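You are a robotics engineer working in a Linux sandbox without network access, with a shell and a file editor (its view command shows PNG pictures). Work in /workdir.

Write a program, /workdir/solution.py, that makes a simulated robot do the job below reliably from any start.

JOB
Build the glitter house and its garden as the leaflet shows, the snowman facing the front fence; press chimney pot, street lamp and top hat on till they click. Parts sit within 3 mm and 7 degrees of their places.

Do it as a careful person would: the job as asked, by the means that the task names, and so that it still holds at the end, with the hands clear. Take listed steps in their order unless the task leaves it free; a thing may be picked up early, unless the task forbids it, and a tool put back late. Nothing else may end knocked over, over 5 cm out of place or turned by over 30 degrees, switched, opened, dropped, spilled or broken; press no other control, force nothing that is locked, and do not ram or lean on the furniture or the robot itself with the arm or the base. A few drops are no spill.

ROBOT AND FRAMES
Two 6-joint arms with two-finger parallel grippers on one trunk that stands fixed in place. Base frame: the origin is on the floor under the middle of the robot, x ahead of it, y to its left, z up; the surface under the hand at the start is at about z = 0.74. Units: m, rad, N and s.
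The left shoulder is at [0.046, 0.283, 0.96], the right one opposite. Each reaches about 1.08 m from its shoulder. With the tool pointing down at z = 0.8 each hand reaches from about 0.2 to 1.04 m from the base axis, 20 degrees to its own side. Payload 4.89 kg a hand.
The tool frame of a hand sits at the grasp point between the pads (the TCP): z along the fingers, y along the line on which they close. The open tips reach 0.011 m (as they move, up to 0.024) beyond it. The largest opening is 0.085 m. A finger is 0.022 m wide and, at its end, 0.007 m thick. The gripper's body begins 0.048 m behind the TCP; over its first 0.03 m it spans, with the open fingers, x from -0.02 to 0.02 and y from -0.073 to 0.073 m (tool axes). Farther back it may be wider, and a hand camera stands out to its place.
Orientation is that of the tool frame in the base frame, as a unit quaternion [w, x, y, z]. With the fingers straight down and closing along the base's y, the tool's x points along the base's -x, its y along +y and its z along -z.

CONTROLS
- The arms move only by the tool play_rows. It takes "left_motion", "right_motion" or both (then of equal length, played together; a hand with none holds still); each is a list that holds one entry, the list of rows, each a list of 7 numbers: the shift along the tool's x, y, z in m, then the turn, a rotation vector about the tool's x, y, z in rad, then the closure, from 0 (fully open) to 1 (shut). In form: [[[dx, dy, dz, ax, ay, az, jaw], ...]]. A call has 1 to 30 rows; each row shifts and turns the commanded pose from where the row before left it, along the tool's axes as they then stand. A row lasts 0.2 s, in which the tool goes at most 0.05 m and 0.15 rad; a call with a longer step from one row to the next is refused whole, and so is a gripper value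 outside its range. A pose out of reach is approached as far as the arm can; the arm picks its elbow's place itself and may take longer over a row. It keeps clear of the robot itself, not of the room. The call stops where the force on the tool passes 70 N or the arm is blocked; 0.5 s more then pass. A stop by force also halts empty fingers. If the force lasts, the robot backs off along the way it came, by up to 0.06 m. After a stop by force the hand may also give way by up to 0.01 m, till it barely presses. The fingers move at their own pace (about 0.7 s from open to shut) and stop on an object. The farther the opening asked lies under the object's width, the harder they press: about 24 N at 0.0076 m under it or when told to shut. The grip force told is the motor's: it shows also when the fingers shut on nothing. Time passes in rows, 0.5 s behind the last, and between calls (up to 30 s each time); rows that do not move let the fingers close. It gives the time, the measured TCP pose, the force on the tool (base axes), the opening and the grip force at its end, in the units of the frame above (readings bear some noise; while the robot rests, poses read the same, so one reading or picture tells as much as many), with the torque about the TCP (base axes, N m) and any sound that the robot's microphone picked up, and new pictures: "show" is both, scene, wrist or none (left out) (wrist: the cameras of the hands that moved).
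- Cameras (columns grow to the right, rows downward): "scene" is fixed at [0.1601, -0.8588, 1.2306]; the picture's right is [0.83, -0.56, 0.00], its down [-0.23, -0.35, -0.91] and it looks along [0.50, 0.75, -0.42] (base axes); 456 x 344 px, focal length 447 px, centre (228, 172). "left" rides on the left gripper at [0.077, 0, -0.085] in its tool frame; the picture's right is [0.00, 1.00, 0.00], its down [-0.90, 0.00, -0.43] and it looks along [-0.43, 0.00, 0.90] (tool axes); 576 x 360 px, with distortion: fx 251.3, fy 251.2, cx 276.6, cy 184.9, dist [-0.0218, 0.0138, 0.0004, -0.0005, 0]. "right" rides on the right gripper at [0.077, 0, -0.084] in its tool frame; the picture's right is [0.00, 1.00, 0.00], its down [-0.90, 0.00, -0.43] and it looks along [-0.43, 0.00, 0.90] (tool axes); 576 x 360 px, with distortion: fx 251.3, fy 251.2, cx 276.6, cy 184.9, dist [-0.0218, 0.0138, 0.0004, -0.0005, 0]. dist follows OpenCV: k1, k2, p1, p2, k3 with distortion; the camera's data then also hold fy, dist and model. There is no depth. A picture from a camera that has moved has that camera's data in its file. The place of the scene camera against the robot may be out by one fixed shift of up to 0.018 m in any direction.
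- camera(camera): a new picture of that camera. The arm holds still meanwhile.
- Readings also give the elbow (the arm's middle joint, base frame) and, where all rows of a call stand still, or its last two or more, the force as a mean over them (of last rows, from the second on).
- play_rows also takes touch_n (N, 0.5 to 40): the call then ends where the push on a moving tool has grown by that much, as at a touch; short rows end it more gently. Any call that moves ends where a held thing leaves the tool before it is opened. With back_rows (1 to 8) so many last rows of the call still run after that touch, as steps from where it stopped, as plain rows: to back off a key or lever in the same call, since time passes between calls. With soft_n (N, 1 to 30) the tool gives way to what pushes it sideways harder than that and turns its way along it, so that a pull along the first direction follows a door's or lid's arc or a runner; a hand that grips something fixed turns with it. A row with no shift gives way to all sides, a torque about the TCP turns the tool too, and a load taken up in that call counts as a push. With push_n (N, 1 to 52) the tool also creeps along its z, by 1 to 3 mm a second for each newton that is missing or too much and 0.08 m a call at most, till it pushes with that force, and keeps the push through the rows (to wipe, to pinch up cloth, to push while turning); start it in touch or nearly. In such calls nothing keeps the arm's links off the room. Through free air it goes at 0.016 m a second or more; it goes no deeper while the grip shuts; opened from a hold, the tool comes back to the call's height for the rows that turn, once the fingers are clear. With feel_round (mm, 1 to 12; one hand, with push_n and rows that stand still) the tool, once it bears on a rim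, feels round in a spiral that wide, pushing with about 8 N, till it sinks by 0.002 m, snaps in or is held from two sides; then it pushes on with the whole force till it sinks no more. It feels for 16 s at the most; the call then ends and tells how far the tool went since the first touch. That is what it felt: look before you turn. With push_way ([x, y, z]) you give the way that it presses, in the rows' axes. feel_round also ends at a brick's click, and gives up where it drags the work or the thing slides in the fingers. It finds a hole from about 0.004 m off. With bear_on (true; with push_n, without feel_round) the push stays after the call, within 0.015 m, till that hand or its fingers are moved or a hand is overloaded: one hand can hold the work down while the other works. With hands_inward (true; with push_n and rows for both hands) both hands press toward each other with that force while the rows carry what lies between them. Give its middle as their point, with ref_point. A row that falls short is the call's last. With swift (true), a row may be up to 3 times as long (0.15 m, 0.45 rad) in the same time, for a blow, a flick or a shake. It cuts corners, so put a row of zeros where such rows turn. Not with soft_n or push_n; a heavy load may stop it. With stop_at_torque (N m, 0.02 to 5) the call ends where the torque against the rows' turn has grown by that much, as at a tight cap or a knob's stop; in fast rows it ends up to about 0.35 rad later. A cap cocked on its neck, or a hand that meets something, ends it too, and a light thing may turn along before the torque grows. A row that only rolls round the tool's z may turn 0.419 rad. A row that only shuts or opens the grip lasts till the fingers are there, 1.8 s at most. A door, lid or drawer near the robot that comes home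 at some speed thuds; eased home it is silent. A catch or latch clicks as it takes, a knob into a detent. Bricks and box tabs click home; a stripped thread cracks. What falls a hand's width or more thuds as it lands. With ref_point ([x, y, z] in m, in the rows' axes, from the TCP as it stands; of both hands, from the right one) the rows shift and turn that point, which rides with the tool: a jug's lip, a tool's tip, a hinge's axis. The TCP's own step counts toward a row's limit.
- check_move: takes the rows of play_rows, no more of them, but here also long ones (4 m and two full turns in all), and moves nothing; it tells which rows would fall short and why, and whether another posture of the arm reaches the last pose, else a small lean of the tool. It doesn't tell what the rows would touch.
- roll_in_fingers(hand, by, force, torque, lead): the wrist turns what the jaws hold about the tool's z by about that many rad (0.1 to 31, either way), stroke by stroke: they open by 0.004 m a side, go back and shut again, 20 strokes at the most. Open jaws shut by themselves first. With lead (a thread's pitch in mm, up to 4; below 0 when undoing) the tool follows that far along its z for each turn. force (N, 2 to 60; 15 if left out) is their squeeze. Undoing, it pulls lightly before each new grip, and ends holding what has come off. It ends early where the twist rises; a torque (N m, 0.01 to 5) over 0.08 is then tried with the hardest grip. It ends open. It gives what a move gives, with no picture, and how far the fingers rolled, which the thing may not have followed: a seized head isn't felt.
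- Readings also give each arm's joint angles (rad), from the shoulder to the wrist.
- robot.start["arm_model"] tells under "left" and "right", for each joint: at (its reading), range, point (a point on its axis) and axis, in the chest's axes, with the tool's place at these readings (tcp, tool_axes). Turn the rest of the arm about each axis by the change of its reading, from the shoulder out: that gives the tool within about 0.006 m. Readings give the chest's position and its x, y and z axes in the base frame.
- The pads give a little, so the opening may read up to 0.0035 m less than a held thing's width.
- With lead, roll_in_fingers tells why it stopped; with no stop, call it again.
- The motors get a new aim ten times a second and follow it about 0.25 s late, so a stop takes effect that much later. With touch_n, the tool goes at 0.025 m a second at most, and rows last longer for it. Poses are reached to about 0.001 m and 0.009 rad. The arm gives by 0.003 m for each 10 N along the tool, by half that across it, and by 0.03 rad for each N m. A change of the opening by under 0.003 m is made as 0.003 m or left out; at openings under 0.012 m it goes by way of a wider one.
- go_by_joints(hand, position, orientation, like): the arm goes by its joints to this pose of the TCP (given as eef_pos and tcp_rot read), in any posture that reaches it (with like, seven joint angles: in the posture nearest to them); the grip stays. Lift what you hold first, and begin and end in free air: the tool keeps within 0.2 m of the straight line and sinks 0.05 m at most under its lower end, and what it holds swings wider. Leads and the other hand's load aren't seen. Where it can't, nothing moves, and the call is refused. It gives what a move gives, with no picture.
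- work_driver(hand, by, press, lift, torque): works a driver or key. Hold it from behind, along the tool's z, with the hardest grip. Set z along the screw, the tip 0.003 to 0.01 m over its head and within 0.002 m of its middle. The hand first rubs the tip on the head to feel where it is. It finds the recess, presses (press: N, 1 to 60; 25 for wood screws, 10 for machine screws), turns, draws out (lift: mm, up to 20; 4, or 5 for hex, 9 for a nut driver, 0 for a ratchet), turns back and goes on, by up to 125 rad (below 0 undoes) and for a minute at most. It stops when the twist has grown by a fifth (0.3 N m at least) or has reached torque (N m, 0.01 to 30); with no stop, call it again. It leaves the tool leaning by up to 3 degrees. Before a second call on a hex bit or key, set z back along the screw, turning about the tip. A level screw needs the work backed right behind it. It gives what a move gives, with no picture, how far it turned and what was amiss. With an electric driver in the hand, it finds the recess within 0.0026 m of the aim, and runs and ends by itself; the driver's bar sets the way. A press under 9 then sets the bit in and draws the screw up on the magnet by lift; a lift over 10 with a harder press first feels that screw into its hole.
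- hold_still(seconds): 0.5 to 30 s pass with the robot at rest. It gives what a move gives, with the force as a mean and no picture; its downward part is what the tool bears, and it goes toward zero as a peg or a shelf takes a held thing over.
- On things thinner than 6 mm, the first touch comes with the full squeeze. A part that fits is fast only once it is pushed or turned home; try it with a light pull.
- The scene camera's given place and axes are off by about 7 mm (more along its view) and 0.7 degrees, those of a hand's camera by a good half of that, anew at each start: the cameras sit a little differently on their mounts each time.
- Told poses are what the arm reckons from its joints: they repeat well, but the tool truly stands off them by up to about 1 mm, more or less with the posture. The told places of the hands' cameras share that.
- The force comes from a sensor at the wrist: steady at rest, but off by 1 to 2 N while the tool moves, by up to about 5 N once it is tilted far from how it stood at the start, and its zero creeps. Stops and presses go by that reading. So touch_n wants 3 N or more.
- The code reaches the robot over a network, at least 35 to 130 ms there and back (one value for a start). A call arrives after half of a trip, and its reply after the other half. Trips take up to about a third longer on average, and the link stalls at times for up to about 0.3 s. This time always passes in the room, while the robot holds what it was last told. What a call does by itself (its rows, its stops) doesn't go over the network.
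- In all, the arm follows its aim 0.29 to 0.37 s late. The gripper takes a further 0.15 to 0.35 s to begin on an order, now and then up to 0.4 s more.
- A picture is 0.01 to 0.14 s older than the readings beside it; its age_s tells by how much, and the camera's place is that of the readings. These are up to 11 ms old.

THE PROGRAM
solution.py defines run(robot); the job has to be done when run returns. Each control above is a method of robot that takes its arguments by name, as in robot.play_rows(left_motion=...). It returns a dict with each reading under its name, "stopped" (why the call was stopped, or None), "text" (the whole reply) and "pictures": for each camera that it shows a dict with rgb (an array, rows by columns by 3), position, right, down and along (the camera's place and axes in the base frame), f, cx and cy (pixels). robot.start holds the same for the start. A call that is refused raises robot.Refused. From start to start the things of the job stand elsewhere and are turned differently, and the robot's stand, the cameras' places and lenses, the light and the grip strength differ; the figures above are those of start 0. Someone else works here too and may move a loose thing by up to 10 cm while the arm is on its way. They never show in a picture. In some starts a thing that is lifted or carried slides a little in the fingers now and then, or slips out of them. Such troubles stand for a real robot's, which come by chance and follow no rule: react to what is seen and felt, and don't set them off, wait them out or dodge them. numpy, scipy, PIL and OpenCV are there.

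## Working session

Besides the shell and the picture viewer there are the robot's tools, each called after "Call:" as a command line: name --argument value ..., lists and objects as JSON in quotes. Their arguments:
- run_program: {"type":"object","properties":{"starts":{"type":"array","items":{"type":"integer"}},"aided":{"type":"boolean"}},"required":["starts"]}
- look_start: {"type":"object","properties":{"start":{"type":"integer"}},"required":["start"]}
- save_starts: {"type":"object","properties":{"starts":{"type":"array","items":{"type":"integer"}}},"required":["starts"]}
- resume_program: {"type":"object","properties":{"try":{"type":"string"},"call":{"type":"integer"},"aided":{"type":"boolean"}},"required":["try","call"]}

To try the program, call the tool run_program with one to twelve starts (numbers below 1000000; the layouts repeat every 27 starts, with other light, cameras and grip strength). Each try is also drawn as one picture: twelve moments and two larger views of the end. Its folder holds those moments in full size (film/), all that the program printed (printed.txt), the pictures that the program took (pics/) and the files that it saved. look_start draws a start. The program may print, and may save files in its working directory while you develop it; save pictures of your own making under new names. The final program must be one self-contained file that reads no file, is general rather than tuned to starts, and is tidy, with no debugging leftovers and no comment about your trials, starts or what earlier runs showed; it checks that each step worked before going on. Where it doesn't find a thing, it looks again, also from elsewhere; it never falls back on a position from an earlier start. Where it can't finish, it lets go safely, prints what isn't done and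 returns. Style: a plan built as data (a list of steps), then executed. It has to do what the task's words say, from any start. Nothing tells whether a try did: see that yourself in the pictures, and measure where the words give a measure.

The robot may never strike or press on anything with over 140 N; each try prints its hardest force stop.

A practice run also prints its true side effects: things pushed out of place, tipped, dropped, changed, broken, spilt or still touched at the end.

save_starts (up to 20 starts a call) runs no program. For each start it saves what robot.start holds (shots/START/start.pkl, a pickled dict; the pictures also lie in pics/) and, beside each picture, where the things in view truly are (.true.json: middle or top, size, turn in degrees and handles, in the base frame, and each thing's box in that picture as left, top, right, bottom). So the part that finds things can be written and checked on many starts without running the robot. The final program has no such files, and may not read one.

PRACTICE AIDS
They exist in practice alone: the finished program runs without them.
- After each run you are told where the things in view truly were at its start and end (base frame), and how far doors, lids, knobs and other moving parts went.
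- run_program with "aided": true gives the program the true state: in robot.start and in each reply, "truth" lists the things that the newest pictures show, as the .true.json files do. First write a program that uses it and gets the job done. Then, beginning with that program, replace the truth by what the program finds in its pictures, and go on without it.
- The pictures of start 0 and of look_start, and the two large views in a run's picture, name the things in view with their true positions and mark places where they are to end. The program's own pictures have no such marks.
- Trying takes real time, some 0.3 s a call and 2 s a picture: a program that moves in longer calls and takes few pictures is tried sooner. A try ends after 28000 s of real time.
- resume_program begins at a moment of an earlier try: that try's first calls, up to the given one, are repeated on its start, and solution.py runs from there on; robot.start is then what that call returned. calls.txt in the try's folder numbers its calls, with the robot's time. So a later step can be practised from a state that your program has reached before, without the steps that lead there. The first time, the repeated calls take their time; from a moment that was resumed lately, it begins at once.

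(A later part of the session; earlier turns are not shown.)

Call:
run_program --starts '[1012,1013,1014,1015,1016,1017,1018,1019,1020,1021,1022,1023]' --aided true

```text
start 1012: the program ran to its end; ended at 2581 s after 1068 calls; force stops 0; side effects: none; picture: runs/031_start1012/film.png
truly, at the start (base frame, m): side wall middle [0.636, 0.305, 0.778], turned -90.0 degrees; side wall middle [0.566, 0.305, 0.778], turned -90.0 degrees; back gable middle [0.636, 0.212, 0.798], turned -90.0 degrees; door gable middle [0.566, 0.212, 0.798], turned -90.0 degrees; garden gate middle [0.496, 0.212, 0.772], turned -90.0 degrees; picket fence middle [0.496, 0.305, 0.769], turned -90.0 degrees; picket fence middle [0.496, 0.39, 0.769], turned -90.0 degrees; picket fence middle [0.566, 0.39, 0.769], turned -90.0 degrees; picket fence middle [0.636, 0.39, 0.769], turned -90.0 degrees; small glitter tree middle [0.474, -0.419, 0.777], turned 59.0 degrees; small glitter tree middle [0.528, -0.407, 0.777], turned -84.0 degrees; tall glitter tree middle [0.636, -0.33, 0.783], turned -90.0 degrees; battery tea light middle [0.455, -0.197, 0.769], turned -173.0 degrees; glitter roof middle [0.608, -0.222, 0.788], turned -90.0 degrees; snowman middle [0.509, -0.272, 0.778], turned 52.0 degrees; chimney pot middle [0.451, -0.342, 0.757], turned 26.0 degrees
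truly, at the end (base frame, m): side wall middle [0.601, 0.006, 0.782], turned -179.0 degrees; back gable middle [0.631, 0.04, 0.802], turned -90.0 degrees; door gable middle [0.571, 0.04, 0.802], turned -90.0 degrees; garden gate middle [0.497, 0.04, 0.776], turned 90.0 degrees; picket fence middle [0.497, -0.073, 0.773], turned 90.0 degrees; picket fence middle [0.497, -0.014, 0.773], turned -90.0 degrees; picket fence middle [0.497, 0.094, 0.773], turned -90.0 degrees; picket fence middle [0.533, -0.117, 0.773], turned -180.0 degrees; small glitter tree middle [0.557, 0.106, 0.781], turned -5.0 degrees; small glitter tree middle [0.625, -0.099, 0.781], turned -42.0 degrees; tall glitter tree middle [0.625, -0.04, 0.787], turned 2.0 degrees; glitter roof middle [0.602, 0.04, 0.842], turned -90.0 degrees; snowman middle [0.557, -0.065, 0.782], turned -91.0 degrees; chimney pot middle [0.602, 0.04, 0.882], turned -65.0 degrees; street lamp middle [0.533, -0.004, 0.799], turned 153.0 degrees; top hat middle [0.557, -0.065, 0.813], turned 141.0 degrees
The house and its garden are built.

start 1013: the program ran to its end; ended at 2449 s after 1159 calls; force stops 0; side effects: none; picture: runs/031_start1013/film.png
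truly, at the start (base frame, m): side wall middle [0.736, 0.305, 0.778], turned -90.0 degrees; side wall middle [0.666, 0.305, 0.778], turned -90.0 degrees; back gable middle [0.736, 0.212, 0.798], turned -90.0 degrees; door gable middle [0.666, 0.212, 0.798], turned -90.0 degrees; garden gate middle [0.596, 0.212, 0.772], turned -90.0 degrees; picket fence middle [0.596, 0.305, 0.769], turned -90.0 degrees; picket fence middle [0.596, 0.39, 0.769], turned -90.0 degrees; picket fence middle [0.666, 0.39, 0.769], turned -90.0 degrees; picket fence middle [0.736, 0.39, 0.769], turned -90.0 degrees; small glitter tree middle [0.543, -0.179, 0.777], turned -173.0 degrees; small glitter tree middle [0.612, -0.376, 0.777], turned -121.0 degrees; tall glitter tree middle [0.736, -0.33, 0.783], turned -90.0 degrees; battery tea light middle [0.618, -0.176, 0.769], turned 26.0 degrees; glitter roof middle [0.708, -0.222, 0.788], turned -90.0 degrees; snowman middle [0.601, -0.26, 0.778], turned -90.0 degrees; chimney pot middle [0.763, -0.418, 0.757], turned -146.0 degrees
truly, at the end (base frame, m): side wall middle [0.701, 0.005, 0.782], turned -180.0 degrees; back gable middle [0.731, 0.04, 0.802], turned -90.0 degrees; door gable middle [0.671, 0.04, 0.802], turned -90.0 degrees; garden gate middle [0.597, 0.039, 0.776], turned 90.0 degrees; picket fence middle [0.598, -0.073, 0.773], turned -90.0 degrees; picket fence middle [0.597, 0.093, 0.773], turned -90.0 degrees; picket fence middle [0.597, -0.014, 0.773], turned -90.0 degrees; picket fence middle [0.634, -0.117, 0.773], turned 180.0 degrees; small glitter tree middle [0.726, -0.1, 0.781], turned -122.0 degrees; small glitter tree middle [0.657, 0.106, 0.781], turned 177.0 degrees; tall glitter tree middle [0.725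, -0.04, 0.787], turned -7.0 degrees; glitter roof middle [0.701, 0.04, 0.842], turned -90.0 degrees; snowman middle [0.658, -0.066, 0.782], turned -91.0 degrees; chimney pot middle [0.701, 0.04, 0.882], turned -150.0 degrees; street lamp middle [0.633, -0.004, 0.799], turned 156.0 degrees; top hat middle [0.658, -0.066, 0.813], turned -36.0 degrees
The house and its garden are built.

start 1014: the program ran to its end; ended at 3195 s after 1281 calls; force stops 0; side effects: none; picture: runs/031_start1014/film.png
truly, at the start (base frame, m): side wall middle [0.636, 0.405, 0.778], turned -90.0 degrees; side wall middle [0.566, 0.405, 0.778], turned -90.0 degrees; back gable middle [0.636, 0.312, 0.798], turned -90.0 degrees; door gable middle [0.566, 0.312, 0.798], turned -90.0 degrees; garden gate middle [0.496, 0.312, 0.772], turned -90.0 degrees; picket fence middle [0.496, 0.405, 0.769], turned -90.0 degrees; picket fence middle [0.496, 0.49, 0.769], turned -90.0 degrees; picket fence middle [0.566, 0.49, 0.769], turned -90.0 degrees; picket fence middle [0.636, 0.49, 0.769], turned -90.0 degrees; small glitter tree middle [0.444, -0.109, 0.777], turned -122.0 degrees; small glitter tree middle [0.432, -0.018, 0.777], turned 109.0 degrees; tall glitter tree middle [0.471, -0.299, 0.783], turned -109.0 degrees; battery tea light middle [0.501, -0.092, 0.769], turned -90.0 degrees; glitter roof middle [0.608, -0.122, 0.788], turned -90.0 degrees; snowman middle [0.501, -0.16, 0.778], turned -90.0 degrees; chimney pot middle [0.43, -0.216, 0.757], turned 17.0 degrees
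truly, at the end (base frame, m): side wall middle [0.599, 0.105, 0.782], turned 180.0 degrees; door gable middle [0.569, 0.139, 0.802], turned -90.0 degrees; garden gate middle [0.495, 0.139, 0.776], turned 90.0 degrees; picket fence middle [0.495, 0.026, 0.773], turned 90.0 degrees; picket fence middle [0.495, 0.193, 0.773], turned -90.0 degrees; picket fence middle [0.496, 0.085, 0.773], turned 90.0 degrees; picket fence middle [0.531, -0.018, 0.773], turned 180.0 degrees; small glitter tree middle [0.555, 0.206, 0.781], turned 177.0 degrees; small glitter tree middle [0.624, 0.0, 0.781], turned 157.0 degrees; tall glitter tree middle [0.624, 0.06, 0.787], turned -15.0 degrees; glitter roof middle [0.599, 0.139, 0.842], turned -90.0 degrees; snowman middle [0.555, 0.034, 0.782], turned -92.0 degrees; chimney pot middle [0.599, 0.139, 0.882], turned 156.0 degrees; street lamp middle [0.531, 0.095, 0.799], turned -155.0 degrees; top hat middle [0.555, 0.034, 0.813], turned 22.0 degrees; half-made scrapbook page middle [0.54, -0.595, 0.74], its own corners [[0.456, -0.53, 0.74], [0.474, -0.679, 0.74], [0.623, -0.661, 0.74], [0.605, -0.512, 0.74]], 100% lying open
The house and its garden are built.

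start 1015: the program ran to its end; ended at 2609 s after 1129 calls; force stops 0; side effects: none; picture: runs/031_start1015/film.png
truly, at the start (base frame, m): side wall middle [0.736, 0.255, 0.778], turned -90.0 degrees; side wall middle [0.666, 0.255, 0.778], turned -90.0 degrees; back gable middle [0.736, 0.162, 0.798], turned -90.0 degrees; door gable middle [0.666, 0.162, 0.798], turned -90.0 degrees; garden gate middle [0.596, 0.162, 0.772], turned -90.0 degrees; picket fence middle [0.596, 0.255, 0.769], turned -90.0 degrees; picket fence middle [0.596, 0.34, 0.769], turned -90.0 degrees; picket fence middle [0.666, 0.34, 0.769], turned -90.0 degrees; picket fence middle [0.736, 0.34, 0.769], turned -90.0 degrees; small glitter tree middle [0.54, -0.394, 0.777], turned 157.0 degrees; small glitter tree middle [0.541, -0.157, 0.777], turned 139.0 degrees; tall glitter tree middle [0.547, -0.468, 0.783], turned 4.0 degrees; battery tea light middle [0.616, -0.258, 0.769], turned -134.0 degrees; glitter roof middle [0.741, -0.274, 0.784], turned 174.0 degrees; snowman middle [0.601, -0.31, 0.778], turned -90.0 degrees; chimney pot middle [0.55, -0.25, 0.757], turned 15.0 degrees
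truly, at the end (base frame, m): side wall middle [0.7, -0.046, 0.782], turned -180.0 degrees; back gable middle [0.73, -0.011, 0.802], turned -90.0 degrees; door gable middle [0.67, -0.011, 0.802], turned -90.0 degrees; garden gate middle [0.596, -0.011, 0.776], turned -90.0 degrees; picket fence middle [0.596, -0.065, 0.773], turned -90.0 degrees; picket fence middle [0.596, 0.043, 0.773], turned -90.0 degrees; picket fence middle [0.596, -0.124, 0.773], turned 91.0 degrees; picket fence middle [0.632, -0.168, 0.773], turned 0.0 degrees; small glitter tree middle [0.656, 0.055, 0.781], turned 135.0 degrees; small glitter tree middle [0.724, -0.151, 0.781], turned 179.0 degrees; tall glitter tree middle [0.725, -0.091, 0.787], turned 99.0 degrees; glitter roof middle [0.701, -0.011, 0.842], turned -90.0 degrees; snowman middle [0.657, -0.117, 0.782], turned -91.0 degrees; chimney pot middle [0.701, -0.011, 0.882], turned 15.0 degrees; street lamp middle [0.632, -0.055, 0.799], turned -111.0 degrees; top hat middle [0.657, -0.117, 0.813], turned 161.0 degrees
FAILED side fence
Not done: side fence

start 1016: the program ran to its end; ended at 6327 s after 2291 calls; force stops 0; side effects: house tree1 is still touched; picture: runs/031_start1016/film.png
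truly, at the start (base frame, m): side wall middle [0.686, 0.255, 0.778], turned -90.0 degrees; side wall middle [0.616, 0.255, 0.778], turned -90.0 degrees; back gable middle [0.686, 0.162, 0.798], turned -90.0 degrees; door gable middle [0.616, 0.162, 0.798], turned -90.0 degrees; garden gate middle [0.546, 0.162, 0.772], turned -90.0 degrees; picket fence middle [0.546, 0.255, 0.769], turned -90.0 degrees; picket fence middle [0.546, 0.34, 0.769], turned -90.0 degrees; picket fence middle [0.616, 0.34, 0.769], turned -90.0 degrees; picket fence middle [0.686, 0.34, 0.769], turned -90.0 degrees; small glitter tree middle [0.564, -0.455, 0.762], turned 8.0 degrees; small glitter tree middle [0.488, -0.171, 0.777], turned 133.0 degrees; tall glitter tree middle [0.617, -0.446, 0.783], turned -107.0 degrees; battery tea light middle [0.574, -0.263, 0.769], turned -89.0 degrees; glitter roof middle [0.658, -0.272, 0.788], turned -90.0 degrees; snowman middle [0.551, -0.31, 0.778], turned -90.0 degrees; chimney pot middle [0.692, -0.414, 0.757], turned -94.0 degrees
truly, at the end (base frame, m): side wall middle [0.642, -0.069, 0.765], turned -179.0 degrees; side wall middle [0.651, 0.025, 0.782], turned 0.0 degrees; back gable middle [0.681, -0.01, 0.802], turned -90.0 degrees; door gable middle [0.621, -0.01, 0.802], turned 90.0 degrees; garden gate middle [0.547, -0.01, 0.776], turned -90.0 degrees; picket fence middle [0.586, -0.086, 0.765], turned -174.0 degrees; picket fence middle [0.547, 0.044, 0.773], turned 90.0 degrees; picket fence middle [0.547, -0.064, 0.773], turned -90.0 degrees; picket fence middle [0.624, 0.093, 0.76], turned 13.0 degrees; small glitter tree middle [0.607, 0.056, 0.781], turned -14.0 degrees; small glitter tree middle [0.152, -0.089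, 0.065], turned 96.0 degrees; tall glitter tree middle [0.509, -0.287, 0.783], turned 75.0 degrees; battery tea light middle [0.65, -0.01, 0.773], turned -103.0 degrees; glitter roof middle [0.65, -0.01, 0.842], turned -90.0 degrees; snowman middle [0.607, -0.116, 0.782], turned -104.0 degrees; chimney pot middle [0.65, -0.01, 0.882], turned 167.0 degrees
FAILED tall tree
FAILED back tree
FAILED right fence
FAILED side fence
Not done: tall tree, back tree, right fence, side fence

start 1017: the program ran to its end; ended at 6340 s after 2800 calls; force stops 0; side effects: none; picture: runs/031_start1017/film.png
truly, at the start (base frame, m): side wall middle [0.736, 0.255, 0.778], turned -90.0 degrees; side wall middle [0.666, 0.255, 0.778], turned -90.0 degrees; back gable middle [0.736, 0.162, 0.798], turned -90.0 degrees; door gable middle [0.666, 0.162, 0.798], turned -90.0 degrees; garden gate middle [0.596, 0.162, 0.772], turned -90.0 degrees; picket fence middle [0.596, 0.255, 0.769], turned -90.0 degrees; picket fence middle [0.596, 0.34, 0.769], turned -90.0 degrees; picket fence middle [0.666, 0.34, 0.769], turned -90.0 degrees; picket fence middle [0.736, 0.34, 0.769], turned -90.0 degrees; small glitter tree middle [0.547, -0.389, 0.777], turned -112.0 degrees; small glitter tree middle [0.594, -0.55, 0.753], turned 157.0 degrees; tall glitter tree middle [0.736, -0.38, 0.783], turned -90.0 degrees; battery tea light middle [0.601, -0.242, 0.769], turned -90.0 degrees; glitter roof middle [0.708, -0.272, 0.788], turned -90.0 degrees; snowman middle [0.601, -0.31, 0.778], turned -90.0 degrees; chimney pot middle [0.692, -0.445, 0.757], turned -143.0 degrees
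truly, at the end (base frame, m): side wall middle [0.703, -0.042, 0.782], turned 0.0 degrees; back gable middle [0.733, -0.009, 0.802], turned -90.0 degrees; door gable middle [0.673, -0.009, 0.802], turned -90.0 degrees; garden gate middle [0.599, -0.009, 0.776], turned -90.0 degrees; picket fence middle [0.599, -0.122, 0.773], turned -90.0 degrees; picket fence middle [0.598, 0.045, 0.773], turned 90.0 degrees; picket fence middle [0.599, -0.063, 0.773], turned 90.0 degrees; picket fence middle [0.635, -0.166, 0.773], turned -180.0 degrees; small glitter tree middle [0.659, 0.057, 0.781], turned -179.0 degrees; small glitter tree middle [0.727, -0.149, 0.781], turned -109.0 degrees; tall glitter tree middle [0.727, -0.089, 0.787], turned 35.0 degrees; glitter roof middle [0.718, -0.009, 0.843], turned -90.0 degrees; snowman middle [0.659, -0.114, 0.782], turned -91.0 degrees; chimney pot middle [0.72, -0.009, 0.883], turned -143.0 degrees; street lamp middle [0.635, -0.053, 0.799], turned 103.0 degrees; top hat middle [0.659, -0.114, 0.813], turned 175.0 degrees
FAILED tall tree
Not done: tall tree

start 1018: the program ran to its end; ended at 1449 s after 648 calls; force stops 0; side effects: none; picture: runs/031_start1018/film.png
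truly, at the start (base frame, m): side wall middle [0.736, 0.405, 0.778], turned -90.0 degrees; side wall middle [0.666, 0.405, 0.778], turned -90.0 degrees; back gable middle [0.736, 0.312, 0.798], turned -90.0 degrees; door gable middle [0.666, 0.312, 0.798], turned -90.0 degrees; garden gate middle [0.596, 0.312, 0.772], turned -90.0 degrees; picket fence middle [0.596, 0.405, 0.769], turned -90.0 degrees; picket fence middle [0.596, 0.49, 0.769], turned -90.0 degrees; picket fence middle [0.666, 0.49, 0.769], turned -90.0 degrees; picket fence middle [0.736, 0.49, 0.769], turned -90.0 degrees; small glitter tree middle [0.621, -0.286, 0.777], turned 78.0 degrees; small glitter tree middle [0.546, -0.21, 0.777], turned 160.0 degrees; tall glitter tree middle [0.736, -0.23, 0.783], turned -90.0 degrees; battery tea light middle [0.564, -0.093, 0.769], turned -44.0 degrees; glitter roof middle [0.708, -0.122, 0.788], turned -90.0 degrees; snowman middle [0.6, -0.186, 0.778], turned 45.0 degrees; chimney pot middle [0.713, -0.321, 0.757], turned -141.0 degrees
truly, at the end (base frame, m): side wall middle [0.702, 0.105, 0.782], turned -180.0 degrees; side wall middle [0.702, 0.174, 0.782], turned 0.0 degrees; back gable middle [0.732, 0.139, 0.802], turned -90.0 degrees; door gable middle [0.672, 0.139, 0.802], turned -90.0 degrees; garden gate middle [0.597, 0.312, 0.772], turned -90.0 degrees; picket fence middle [0.597, 0.405, 0.769], turned -90.0 degrees; picket fence middle [0.597, 0.49, 0.769], turned -90.0 degrees; picket fence middle [0.667, 0.49, 0.769], turned -90.0 degrees; picket fence middle [0.737, 0.49, 0.769], turned -90.0 degrees; small glitter tree middle [0.621, -0.286, 0.777], turned 78.0 degrees; small glitter tree middle [0.546, -0.21, 0.777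], turned 160.0 degrees; tall glitter tree middle [0.734, -0.188, 0.783], turned -104.0 degrees; battery tea light middle [0.702, 0.139, 0.773], turned -42.0 degrees; glitter roof middle [0.702, 0.139, 0.842], turned -90.0 degrees; snowman middle [0.6, -0.186, 0.778], turned 45.0 degrees; chimney pot middle [0.702, 0.139, 0.882], turned 61.0 degrees
CRASH , *refine(sights, kind, slot, SLOT_FIT, reaches=(3, 2, 2)))
                                 ~~~~~~^^^^^^^^^^^^^^^^^^^^^^^^^^^^^^^^^^^^^^^^^^^^^^^^^
  File "solution.py", line 947, in refine
    weights = np.concatenate([seen[3] for seen in found])
ValueError: need at least one array to concatenate

start 1019: the program ran to its end; ended at 2813 s after 1241 calls; force stops 0; side effects: none; picture: runs/031_start1019/film.png
truly, at the start (base frame, m): side wall middle [0.686, 0.355, 0.778], turned -90.0 degrees; side wall middle [0.616, 0.355, 0.778], turned -90.0 degrees; back gable middle [0.686, 0.262, 0.798], turned -90.0 degrees; door gable middle [0.616, 0.262, 0.798], turned -90.0 degrees; garden gate middle [0.546, 0.262, 0.772], turned -90.0 degrees; picket fence middle [0.546, 0.355, 0.769], turned -90.0 degrees; picket fence middle [0.546, 0.44, 0.769], turned -90.0 degrees; picket fence middle [0.616, 0.44, 0.769], turned -90.0 degrees; picket fence middle [0.686, 0.44, 0.769], turned -90.0 degrees; small glitter tree middle [0.484, -0.102, 0.777], turned 96.0 degrees; small glitter tree middle [0.504, -0.31, 0.777], turned 18.0 degrees; tall glitter tree middle [0.494, -0.244, 0.783], turned -15.0 degrees; battery tea light middle [0.551, -0.142, 0.769], turned -90.0 degrees; glitter roof middle [0.658, -0.172, 0.788], turned -90.0 degrees; snowman middle [0.551, -0.21, 0.778], turned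 -90.0 degrees; chimney pot middle [0.724, -0.372, 0.748], turned 77.0 degrees
truly, at the end (base frame, m): side wall middle [0.652, 0.059, 0.782], turned -180.0 degrees; side wall middle [0.652, 0.128, 0.782], turned 0.0 degrees; back gable middle [0.682, 0.093, 0.802], turned -90.0 degrees; door gable middle [0.622, 0.093, 0.802], turned -90.0 degrees; garden gate middle [0.548, 0.093, 0.776], turned -90.0 degrees; picket fence middle [0.548, -0.02, 0.773], turned 90.0 degrees; picket fence middle [0.548, 0.147, 0.773], turned -90.0 degrees; picket fence middle [0.548, 0.039, 0.773], turned -90.0 degrees; picket fence middle [0.584, -0.064, 0.773], turned -180.0 degrees; small glitter tree middle [0.676, -0.047, 0.781], turned 148.0 degrees; small glitter tree middle [0.608, 0.159, 0.781], turned -45.0 degrees; tall glitter tree middle [0.676, 0.014, 0.787], turned 137.0 degrees; glitter roof middle [0.652, 0.093, 0.842], turned -90.0 degrees; snowman middle [0.608, -0.012, 0.782], turned -91.0 degrees; chimney pot middle [0.652, 0.093, 0.882], turned 105.0 degrees; street lamp middle [0.584, 0.049, 0.799], turned 180.0 degrees
The house and its garden are built.

start 1020: the program ran to its end; ended at 2183 s after 965 calls; force stops 0; side effects: none; picture: runs/031_start1020/film.png
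truly, at the start (base frame, m): side wall middle [0.636, 0.305, 0.778], turned -90.0 degrees; side wall middle [0.566, 0.305, 0.778], turned -90.0 degrees; back gable middle [0.636, 0.212, 0.798], turned -90.0 degrees; door gable middle [0.566, 0.212, 0.798], turned -90.0 degrees; garden gate middle [0.496, 0.212, 0.772], turned -90.0 degrees; picket fence middle [0.496, 0.305, 0.769], turned -90.0 degrees; picket fence middle [0.496, 0.39, 0.769], turned -90.0 degrees; picket fence middle [0.566, 0.39, 0.769], turned -90.0 degrees; picket fence middle [0.636, 0.39, 0.769], turned -90.0 degrees; small glitter tree middle [0.623, -0.409, 0.777], turned 25.0 degrees; small glitter tree middle [0.43, -0.264, 0.777], turned -18.0 degrees; tall glitter tree middle [0.548, -0.401, 0.783], turned 8.0 degrees; battery tea light middle [0.479, -0.166, 0.769], turned 73.0 degrees; glitter roof middle [0.608, -0.222, 0.788], turned -90.0 degrees; snowman middle [0.501, -0.26, 0.778], turned -90.0 degrees; chimney pot middle [0.432, -0.365, 0.757], turned -30.0 degrees
truly, at the end (base frame, m): side wall middle [0.6, 0.005, 0.782], turned 0.0 degrees; back gable middle [0.631, 0.04, 0.802], turned -90.0 degrees; door gable middle [0.57, 0.04, 0.802], turned -90.0 degrees; garden gate middle [0.497, 0.04, 0.776], turned -90.0 degrees; picket fence middle [0.496, -0.073, 0.773], turned -90.0 degrees; picket fence middle [0.497, 0.094, 0.773], turned -90.0 degrees; picket fence middle [0.497, -0.014, 0.773], turned 89.0 degrees; picket fence middle [0.532, -0.117, 0.773], turned -180.0 degrees; small glitter tree middle [0.625, -0.1, 0.781], turned 73.0 degrees; small glitter tree middle [0.557, 0.106, 0.781], turned -45.0 degrees; tall glitter tree middle [0.624, -0.04,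 0.787], turned 30.0 degrees; glitter roof middle [0.601, 0.04, 0.842], turned 90.0 degrees; snowman middle [0.557, -0.066, 0.782], turned -92.0 degrees; chimney pot middle [0.601, 0.04, 0.882], turned -32.0 degrees; street lamp middle [0.533, -0.004, 0.799], turned 158.0 degrees; top hat middle [0.557, -0.066, 0.813], turned -10.0 degrees
The house and its garden are built.

start 1021: the program ran to its end; ended at 2424 s after 1092 calls; force stops 0; side effects: none; picture: runs/031_start1021/film.png
truly, at the start (base frame, m): side wall middle [0.636, 0.205, 0.778], turned -90.0 degrees; side wall middle [0.566, 0.205, 0.778], turned -90.0 degrees; back gable middle [0.636, 0.112, 0.798], turned -90.0 degrees; door gable middle [0.566, 0.112, 0.798], turned -90.0 degrees; garden gate middle [0.496, 0.112, 0.772], turned -90.0 degrees; picket fence middle [0.496, 0.205, 0.769], turned -90.0 degrees; picket fence middle [0.496, 0.29, 0.769], turned -90.0 degrees; picket fence middle [0.566, 0.29, 0.769], turned -90.0 degrees; picket fence middle [0.636, 0.29, 0.769], turned -90.0 degrees; small glitter tree middle [0.504, -0.506, 0.762], turned 4.0 degrees; small glitter tree middle [0.446, -0.517, 0.777], turned 67.0 degrees; tall glitter tree middle [0.527, -0.528, 0.783], turned 24.0 degrees; battery tea light middle [0.485, -0.279, 0.769], turned 158.0 degrees; glitter roof middle [0.608, -0.322, 0.788], turned -90.0 degrees; snowman middle [0.501, -0.36, 0.778], turned -90.0 degrees; chimney pot middle [0.46, -0.373, 0.757], turned 117.0 degrees
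truly, at the end (base frame, m): side wall middle [0.601, -0.094, 0.782], turned -1.0 degrees; side wall middle [0.602, -0.025, 0.782], turned 0.0 degrees; back gable middle [0.632, -0.06, 0.802], turned -90.0 degrees; door gable middle [0.572, -0.06, 0.802], turned -90.0 degrees; garden gate middle [0.498, -0.059, 0.776], turned -90.0 degrees; picket fence middle [0.497, -0.172, 0.773], turned -90.0 degrees; picket fence middle [0.498, -0.005, 0.773], turned 89.0 degrees; picket fence middle [0.498, -0.113, 0.773], turned 90.0 degrees; picket fence middle [0.533, -0.217, 0.773], turned 180.0 degrees; small glitter tree middle [0.558, 0.006, 0.781], turned 0.0 degrees; small glitter tree middle [0.625, -0.2, 0.781], turned 135.0 degrees; tall glitter tree middle [0.625, -0.14, 0.787], turned 147.0 degrees; glitter roof middle [0.602, -0.06, 0.842], turned -90.0 degrees; snowman middle [0.557, -0.165, 0.782], turned -90.0 degrees; chimney pot middle [0.602, -0.06, 0.882], turned 114.0 degrees; street lamp middle [0.533, -0.104, 0.799], turned -159.0 degrees
The house and its garden are built.

start 1022: the program ran to its end; ended at 2407 s after 1048 calls; force stops 0; side effects: none; picture: runs/031_start1022/film.png
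truly, at the start (base frame, m): side wall middle [0.736, 0.205, 0.778], turned -90.0 degrees; side wall middle [0.666, 0.205, 0.778], turned -90.0 degrees; back gable middle [0.736, 0.112, 0.798], turned -90.0 degrees; door gable middle [0.666, 0.112, 0.798], turned -90.0 degrees; garden gate middle [0.596, 0.112, 0.772], turned -90.0 degrees; picket fence middle [0.596, 0.205, 0.769], turned -90.0 degrees; picket fence middle [0.596, 0.29, 0.769], turned -90.0 degrees; picket fence middle [0.666, 0.29, 0.769], turned -90.0 degrees; picket fence middle [0.736, 0.29, 0.769], turned -90.0 degrees; small glitter tree middle [0.555, -0.539, 0.768], turned -137.0 degrees; small glitter tree middle [0.539, -0.469, 0.777], turned -120.0 degrees; tall glitter tree middle [0.736, -0.43, 0.783], turned -90.0 degrees; battery tea light middle [0.619, -0.301, 0.769], turned -130.0 degrees; glitter roof middle [0.724, -0.329, 0.788], turned 1.0 degrees; snowman middle [0.594, -0.394, 0.778], turned 52.0 degrees; chimney pot middle [0.551, -0.361, 0.757], turned 144.0 degrees
truly, at the end (base frame, m): side wall middle [0.7, -0.094, 0.782], turned -180.0 degrees; back gable middle [0.73, -0.059, 0.802], turned -90.0 degrees; door gable middle [0.67, -0.06, 0.802], turned -90.0 degrees; garden gate middle [0.596, -0.06, 0.776], turned 90.0 degrees; picket fence middle [0.596, -0.173, 0.773], turned -90.0 degrees; picket fence middle [0.596, -0.006, 0.773], turned 90.0 degrees; picket fence middle [0.596, -0.114, 0.773], turned 90.0 degrees; picket fence middle [0.632, -0.217, 0.773], turned -180.0 degrees; small glitter tree middle [0.656, 0.007, 0.781], turned 162.0 degrees; small glitter tree middle [0.724, -0.199, 0.781], turned -15.0 degrees; tall glitter tree middle [0.724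, -0.139, 0.787], turned -3.0 degrees; glitter roof middle [0.701, -0.059, 0.842], turned 90.0 degrees; snowman middle [0.656, -0.165, 0.782], turned -90.0 degrees; chimney pot middle [0.701, -0.059, 0.882], turned 142.0 degrees; street lamp middle [0.632, -0.104, 0.799], turned -178.0 degrees; top hat middle [0.656, -0.165, 0.813], turned 48.0 degrees
The house and its garden are built.

start 1023: the program ran to its end; ended at 2485 s after 1184 calls; force stops 0; side effects: none; picture: runs/031_start1023/film.png
truly, at the start (base frame, m): side wall middle [0.686, 0.355, 0.778], turned -90.0 degrees; side wall middle [0.616, 0.355, 0.778], turned -90.0 degrees; back gable middle [0.686, 0.262, 0.798], turned -90.0 degrees; door gable middle [0.616, 0.262, 0.798], turned -90.0 degrees; garden gate middle [0.546, 0.262, 0.772], turned -90.0 degrees; picket fence middle [0.546, 0.355, 0.769], turned -90.0 degrees; picket fence middle [0.546, 0.44, 0.769], turned -90.0 degrees; picket fence middle [0.616, 0.44, 0.769], turned -90.0 degrees; picket fence middle [0.686, 0.44, 0.769], turned -90.0 degrees; small glitter tree middle [0.616, -0.28, 0.777], turned -90.0 degrees; small glitter tree middle [0.595, -0.343, 0.777], turned -179.0 degrees; tall glitter tree middle [0.686, -0.28, 0.783], turned -90.0 degrees; battery tea light middle [0.566, -0.158, 0.769], turned 106.0 degrees; glitter roof middle [0.658, -0.172, 0.788], turned -90.0 degrees; snowman middle [0.551, -0.21, 0.778], turned -90.0 degrees; chimney pot middle [0.5, -0.265, 0.757], turned 116.0 degrees
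truly, at the end (base frame, m): side wall middle [0.65, 0.055, 0.782], turned 0.0 degrees; back gable middle [0.68, 0.09, 0.802], turned -90.0 degrees; door gable middle [0.62, 0.09, 0.802], turned -90.0 degrees; garden gate middle [0.546, 0.09, 0.776], turned -90.0 degrees; picket fence middle [0.546, 0.036, 0.773], turned -90.0 degrees; picket fence middle [0.546, 0.144, 0.773], turned -90.0 degrees; picket fence middle [0.546, -0.023, 0.773], turned -90.0 degrees; picket fence middle [0.582, -0.067, 0.773], turned 180.0 degrees; small glitter tree middle [0.606, 0.156, 0.781], turned -144.0 degrees; small glitter tree middle [0.674, -0.05, 0.781], turned -119.0 degrees; tall glitter tree middle [0.674, 0.01, 0.787], turned 6.0 degrees; glitter roof middle [0.651, 0.09, 0.842], turned -90.0 degrees; snowman middle [0.606, -0.016, 0.782], turned -91.0 degrees; chimney pot middle [0.651, 0.09, 0.882], turned 157.0 degrees; street lamp middle [0.582, 0.046, 0.799], turned 152.0 degrees; top hat middle [0.606, -0.016, 0.813], turned -127.0 degrees
The house and its garden are built.
```

```bash
cd /workdir; wc -l src/*.py; ls dev; ls
```

```text
   112 src/00_head.py
    86 src/05_solid.py
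   226 src/10_kit.py
    48 src/15_gripper.py
    77 src/20_view.py
   127 src/30_plate.py
   281 src/35_parts.py
   177 src/38_find.py
    86 src/40_relief.py
   244 src/50_hand.py
   204 src/60_plan.py
    41 src/65_steps.py
   525 src/70_build.py
  2234 total
base.py
bench.py
build.sh
c1.py
corr0R.npy
drops.py
e1.py
e2.py
ed.py
f1.py
f2.py
g1.py
g10.py
g11.py
g2.py
g3.py
g4.py
g5.py
g6.py
g7.py
g8.py
g9.py
h1.py
h10.py
h11.py
h12.py
h2.py
h3.py
h4.py
h5.py
h6.py
h7.py
h8.py
h9.py
k1.py
k2.py
k3.py
lib.py
logtail.py
m1.py
m2.py
m3.py
m4.py
m5.py
m6.py
m7.py
m8.py
mont.py
p1.py
p2.py
plate0.py
plate1.py
py
q1.py
q10.py
q11.py
q12.py
q13.py
q14.py
q15.py
q16.py
q17.py
q18.py
q19.py
q2.py
q20.py
q3.py
q4.py
q5.py
q6.py
q7.py
q8.py
q9.py
r1.py
r10.py
r2.py
r3.py
r4.py
r5.py
r6.py
r7.py
r8.py
r9.py
resume.py
s1.py
s2.py
shift.py
show.py
slides.py
slip.py
smoke.py
steps.py
sum.py
t2.py
t3.py
t_plate.py
trace.py
vc.py
vis.py
x1.py
x2.py
x3.py
x4.py
x5.py
x6.py
__pycache__
bak
dev
pics
runs
shots
solution.py
src
start0
v
```

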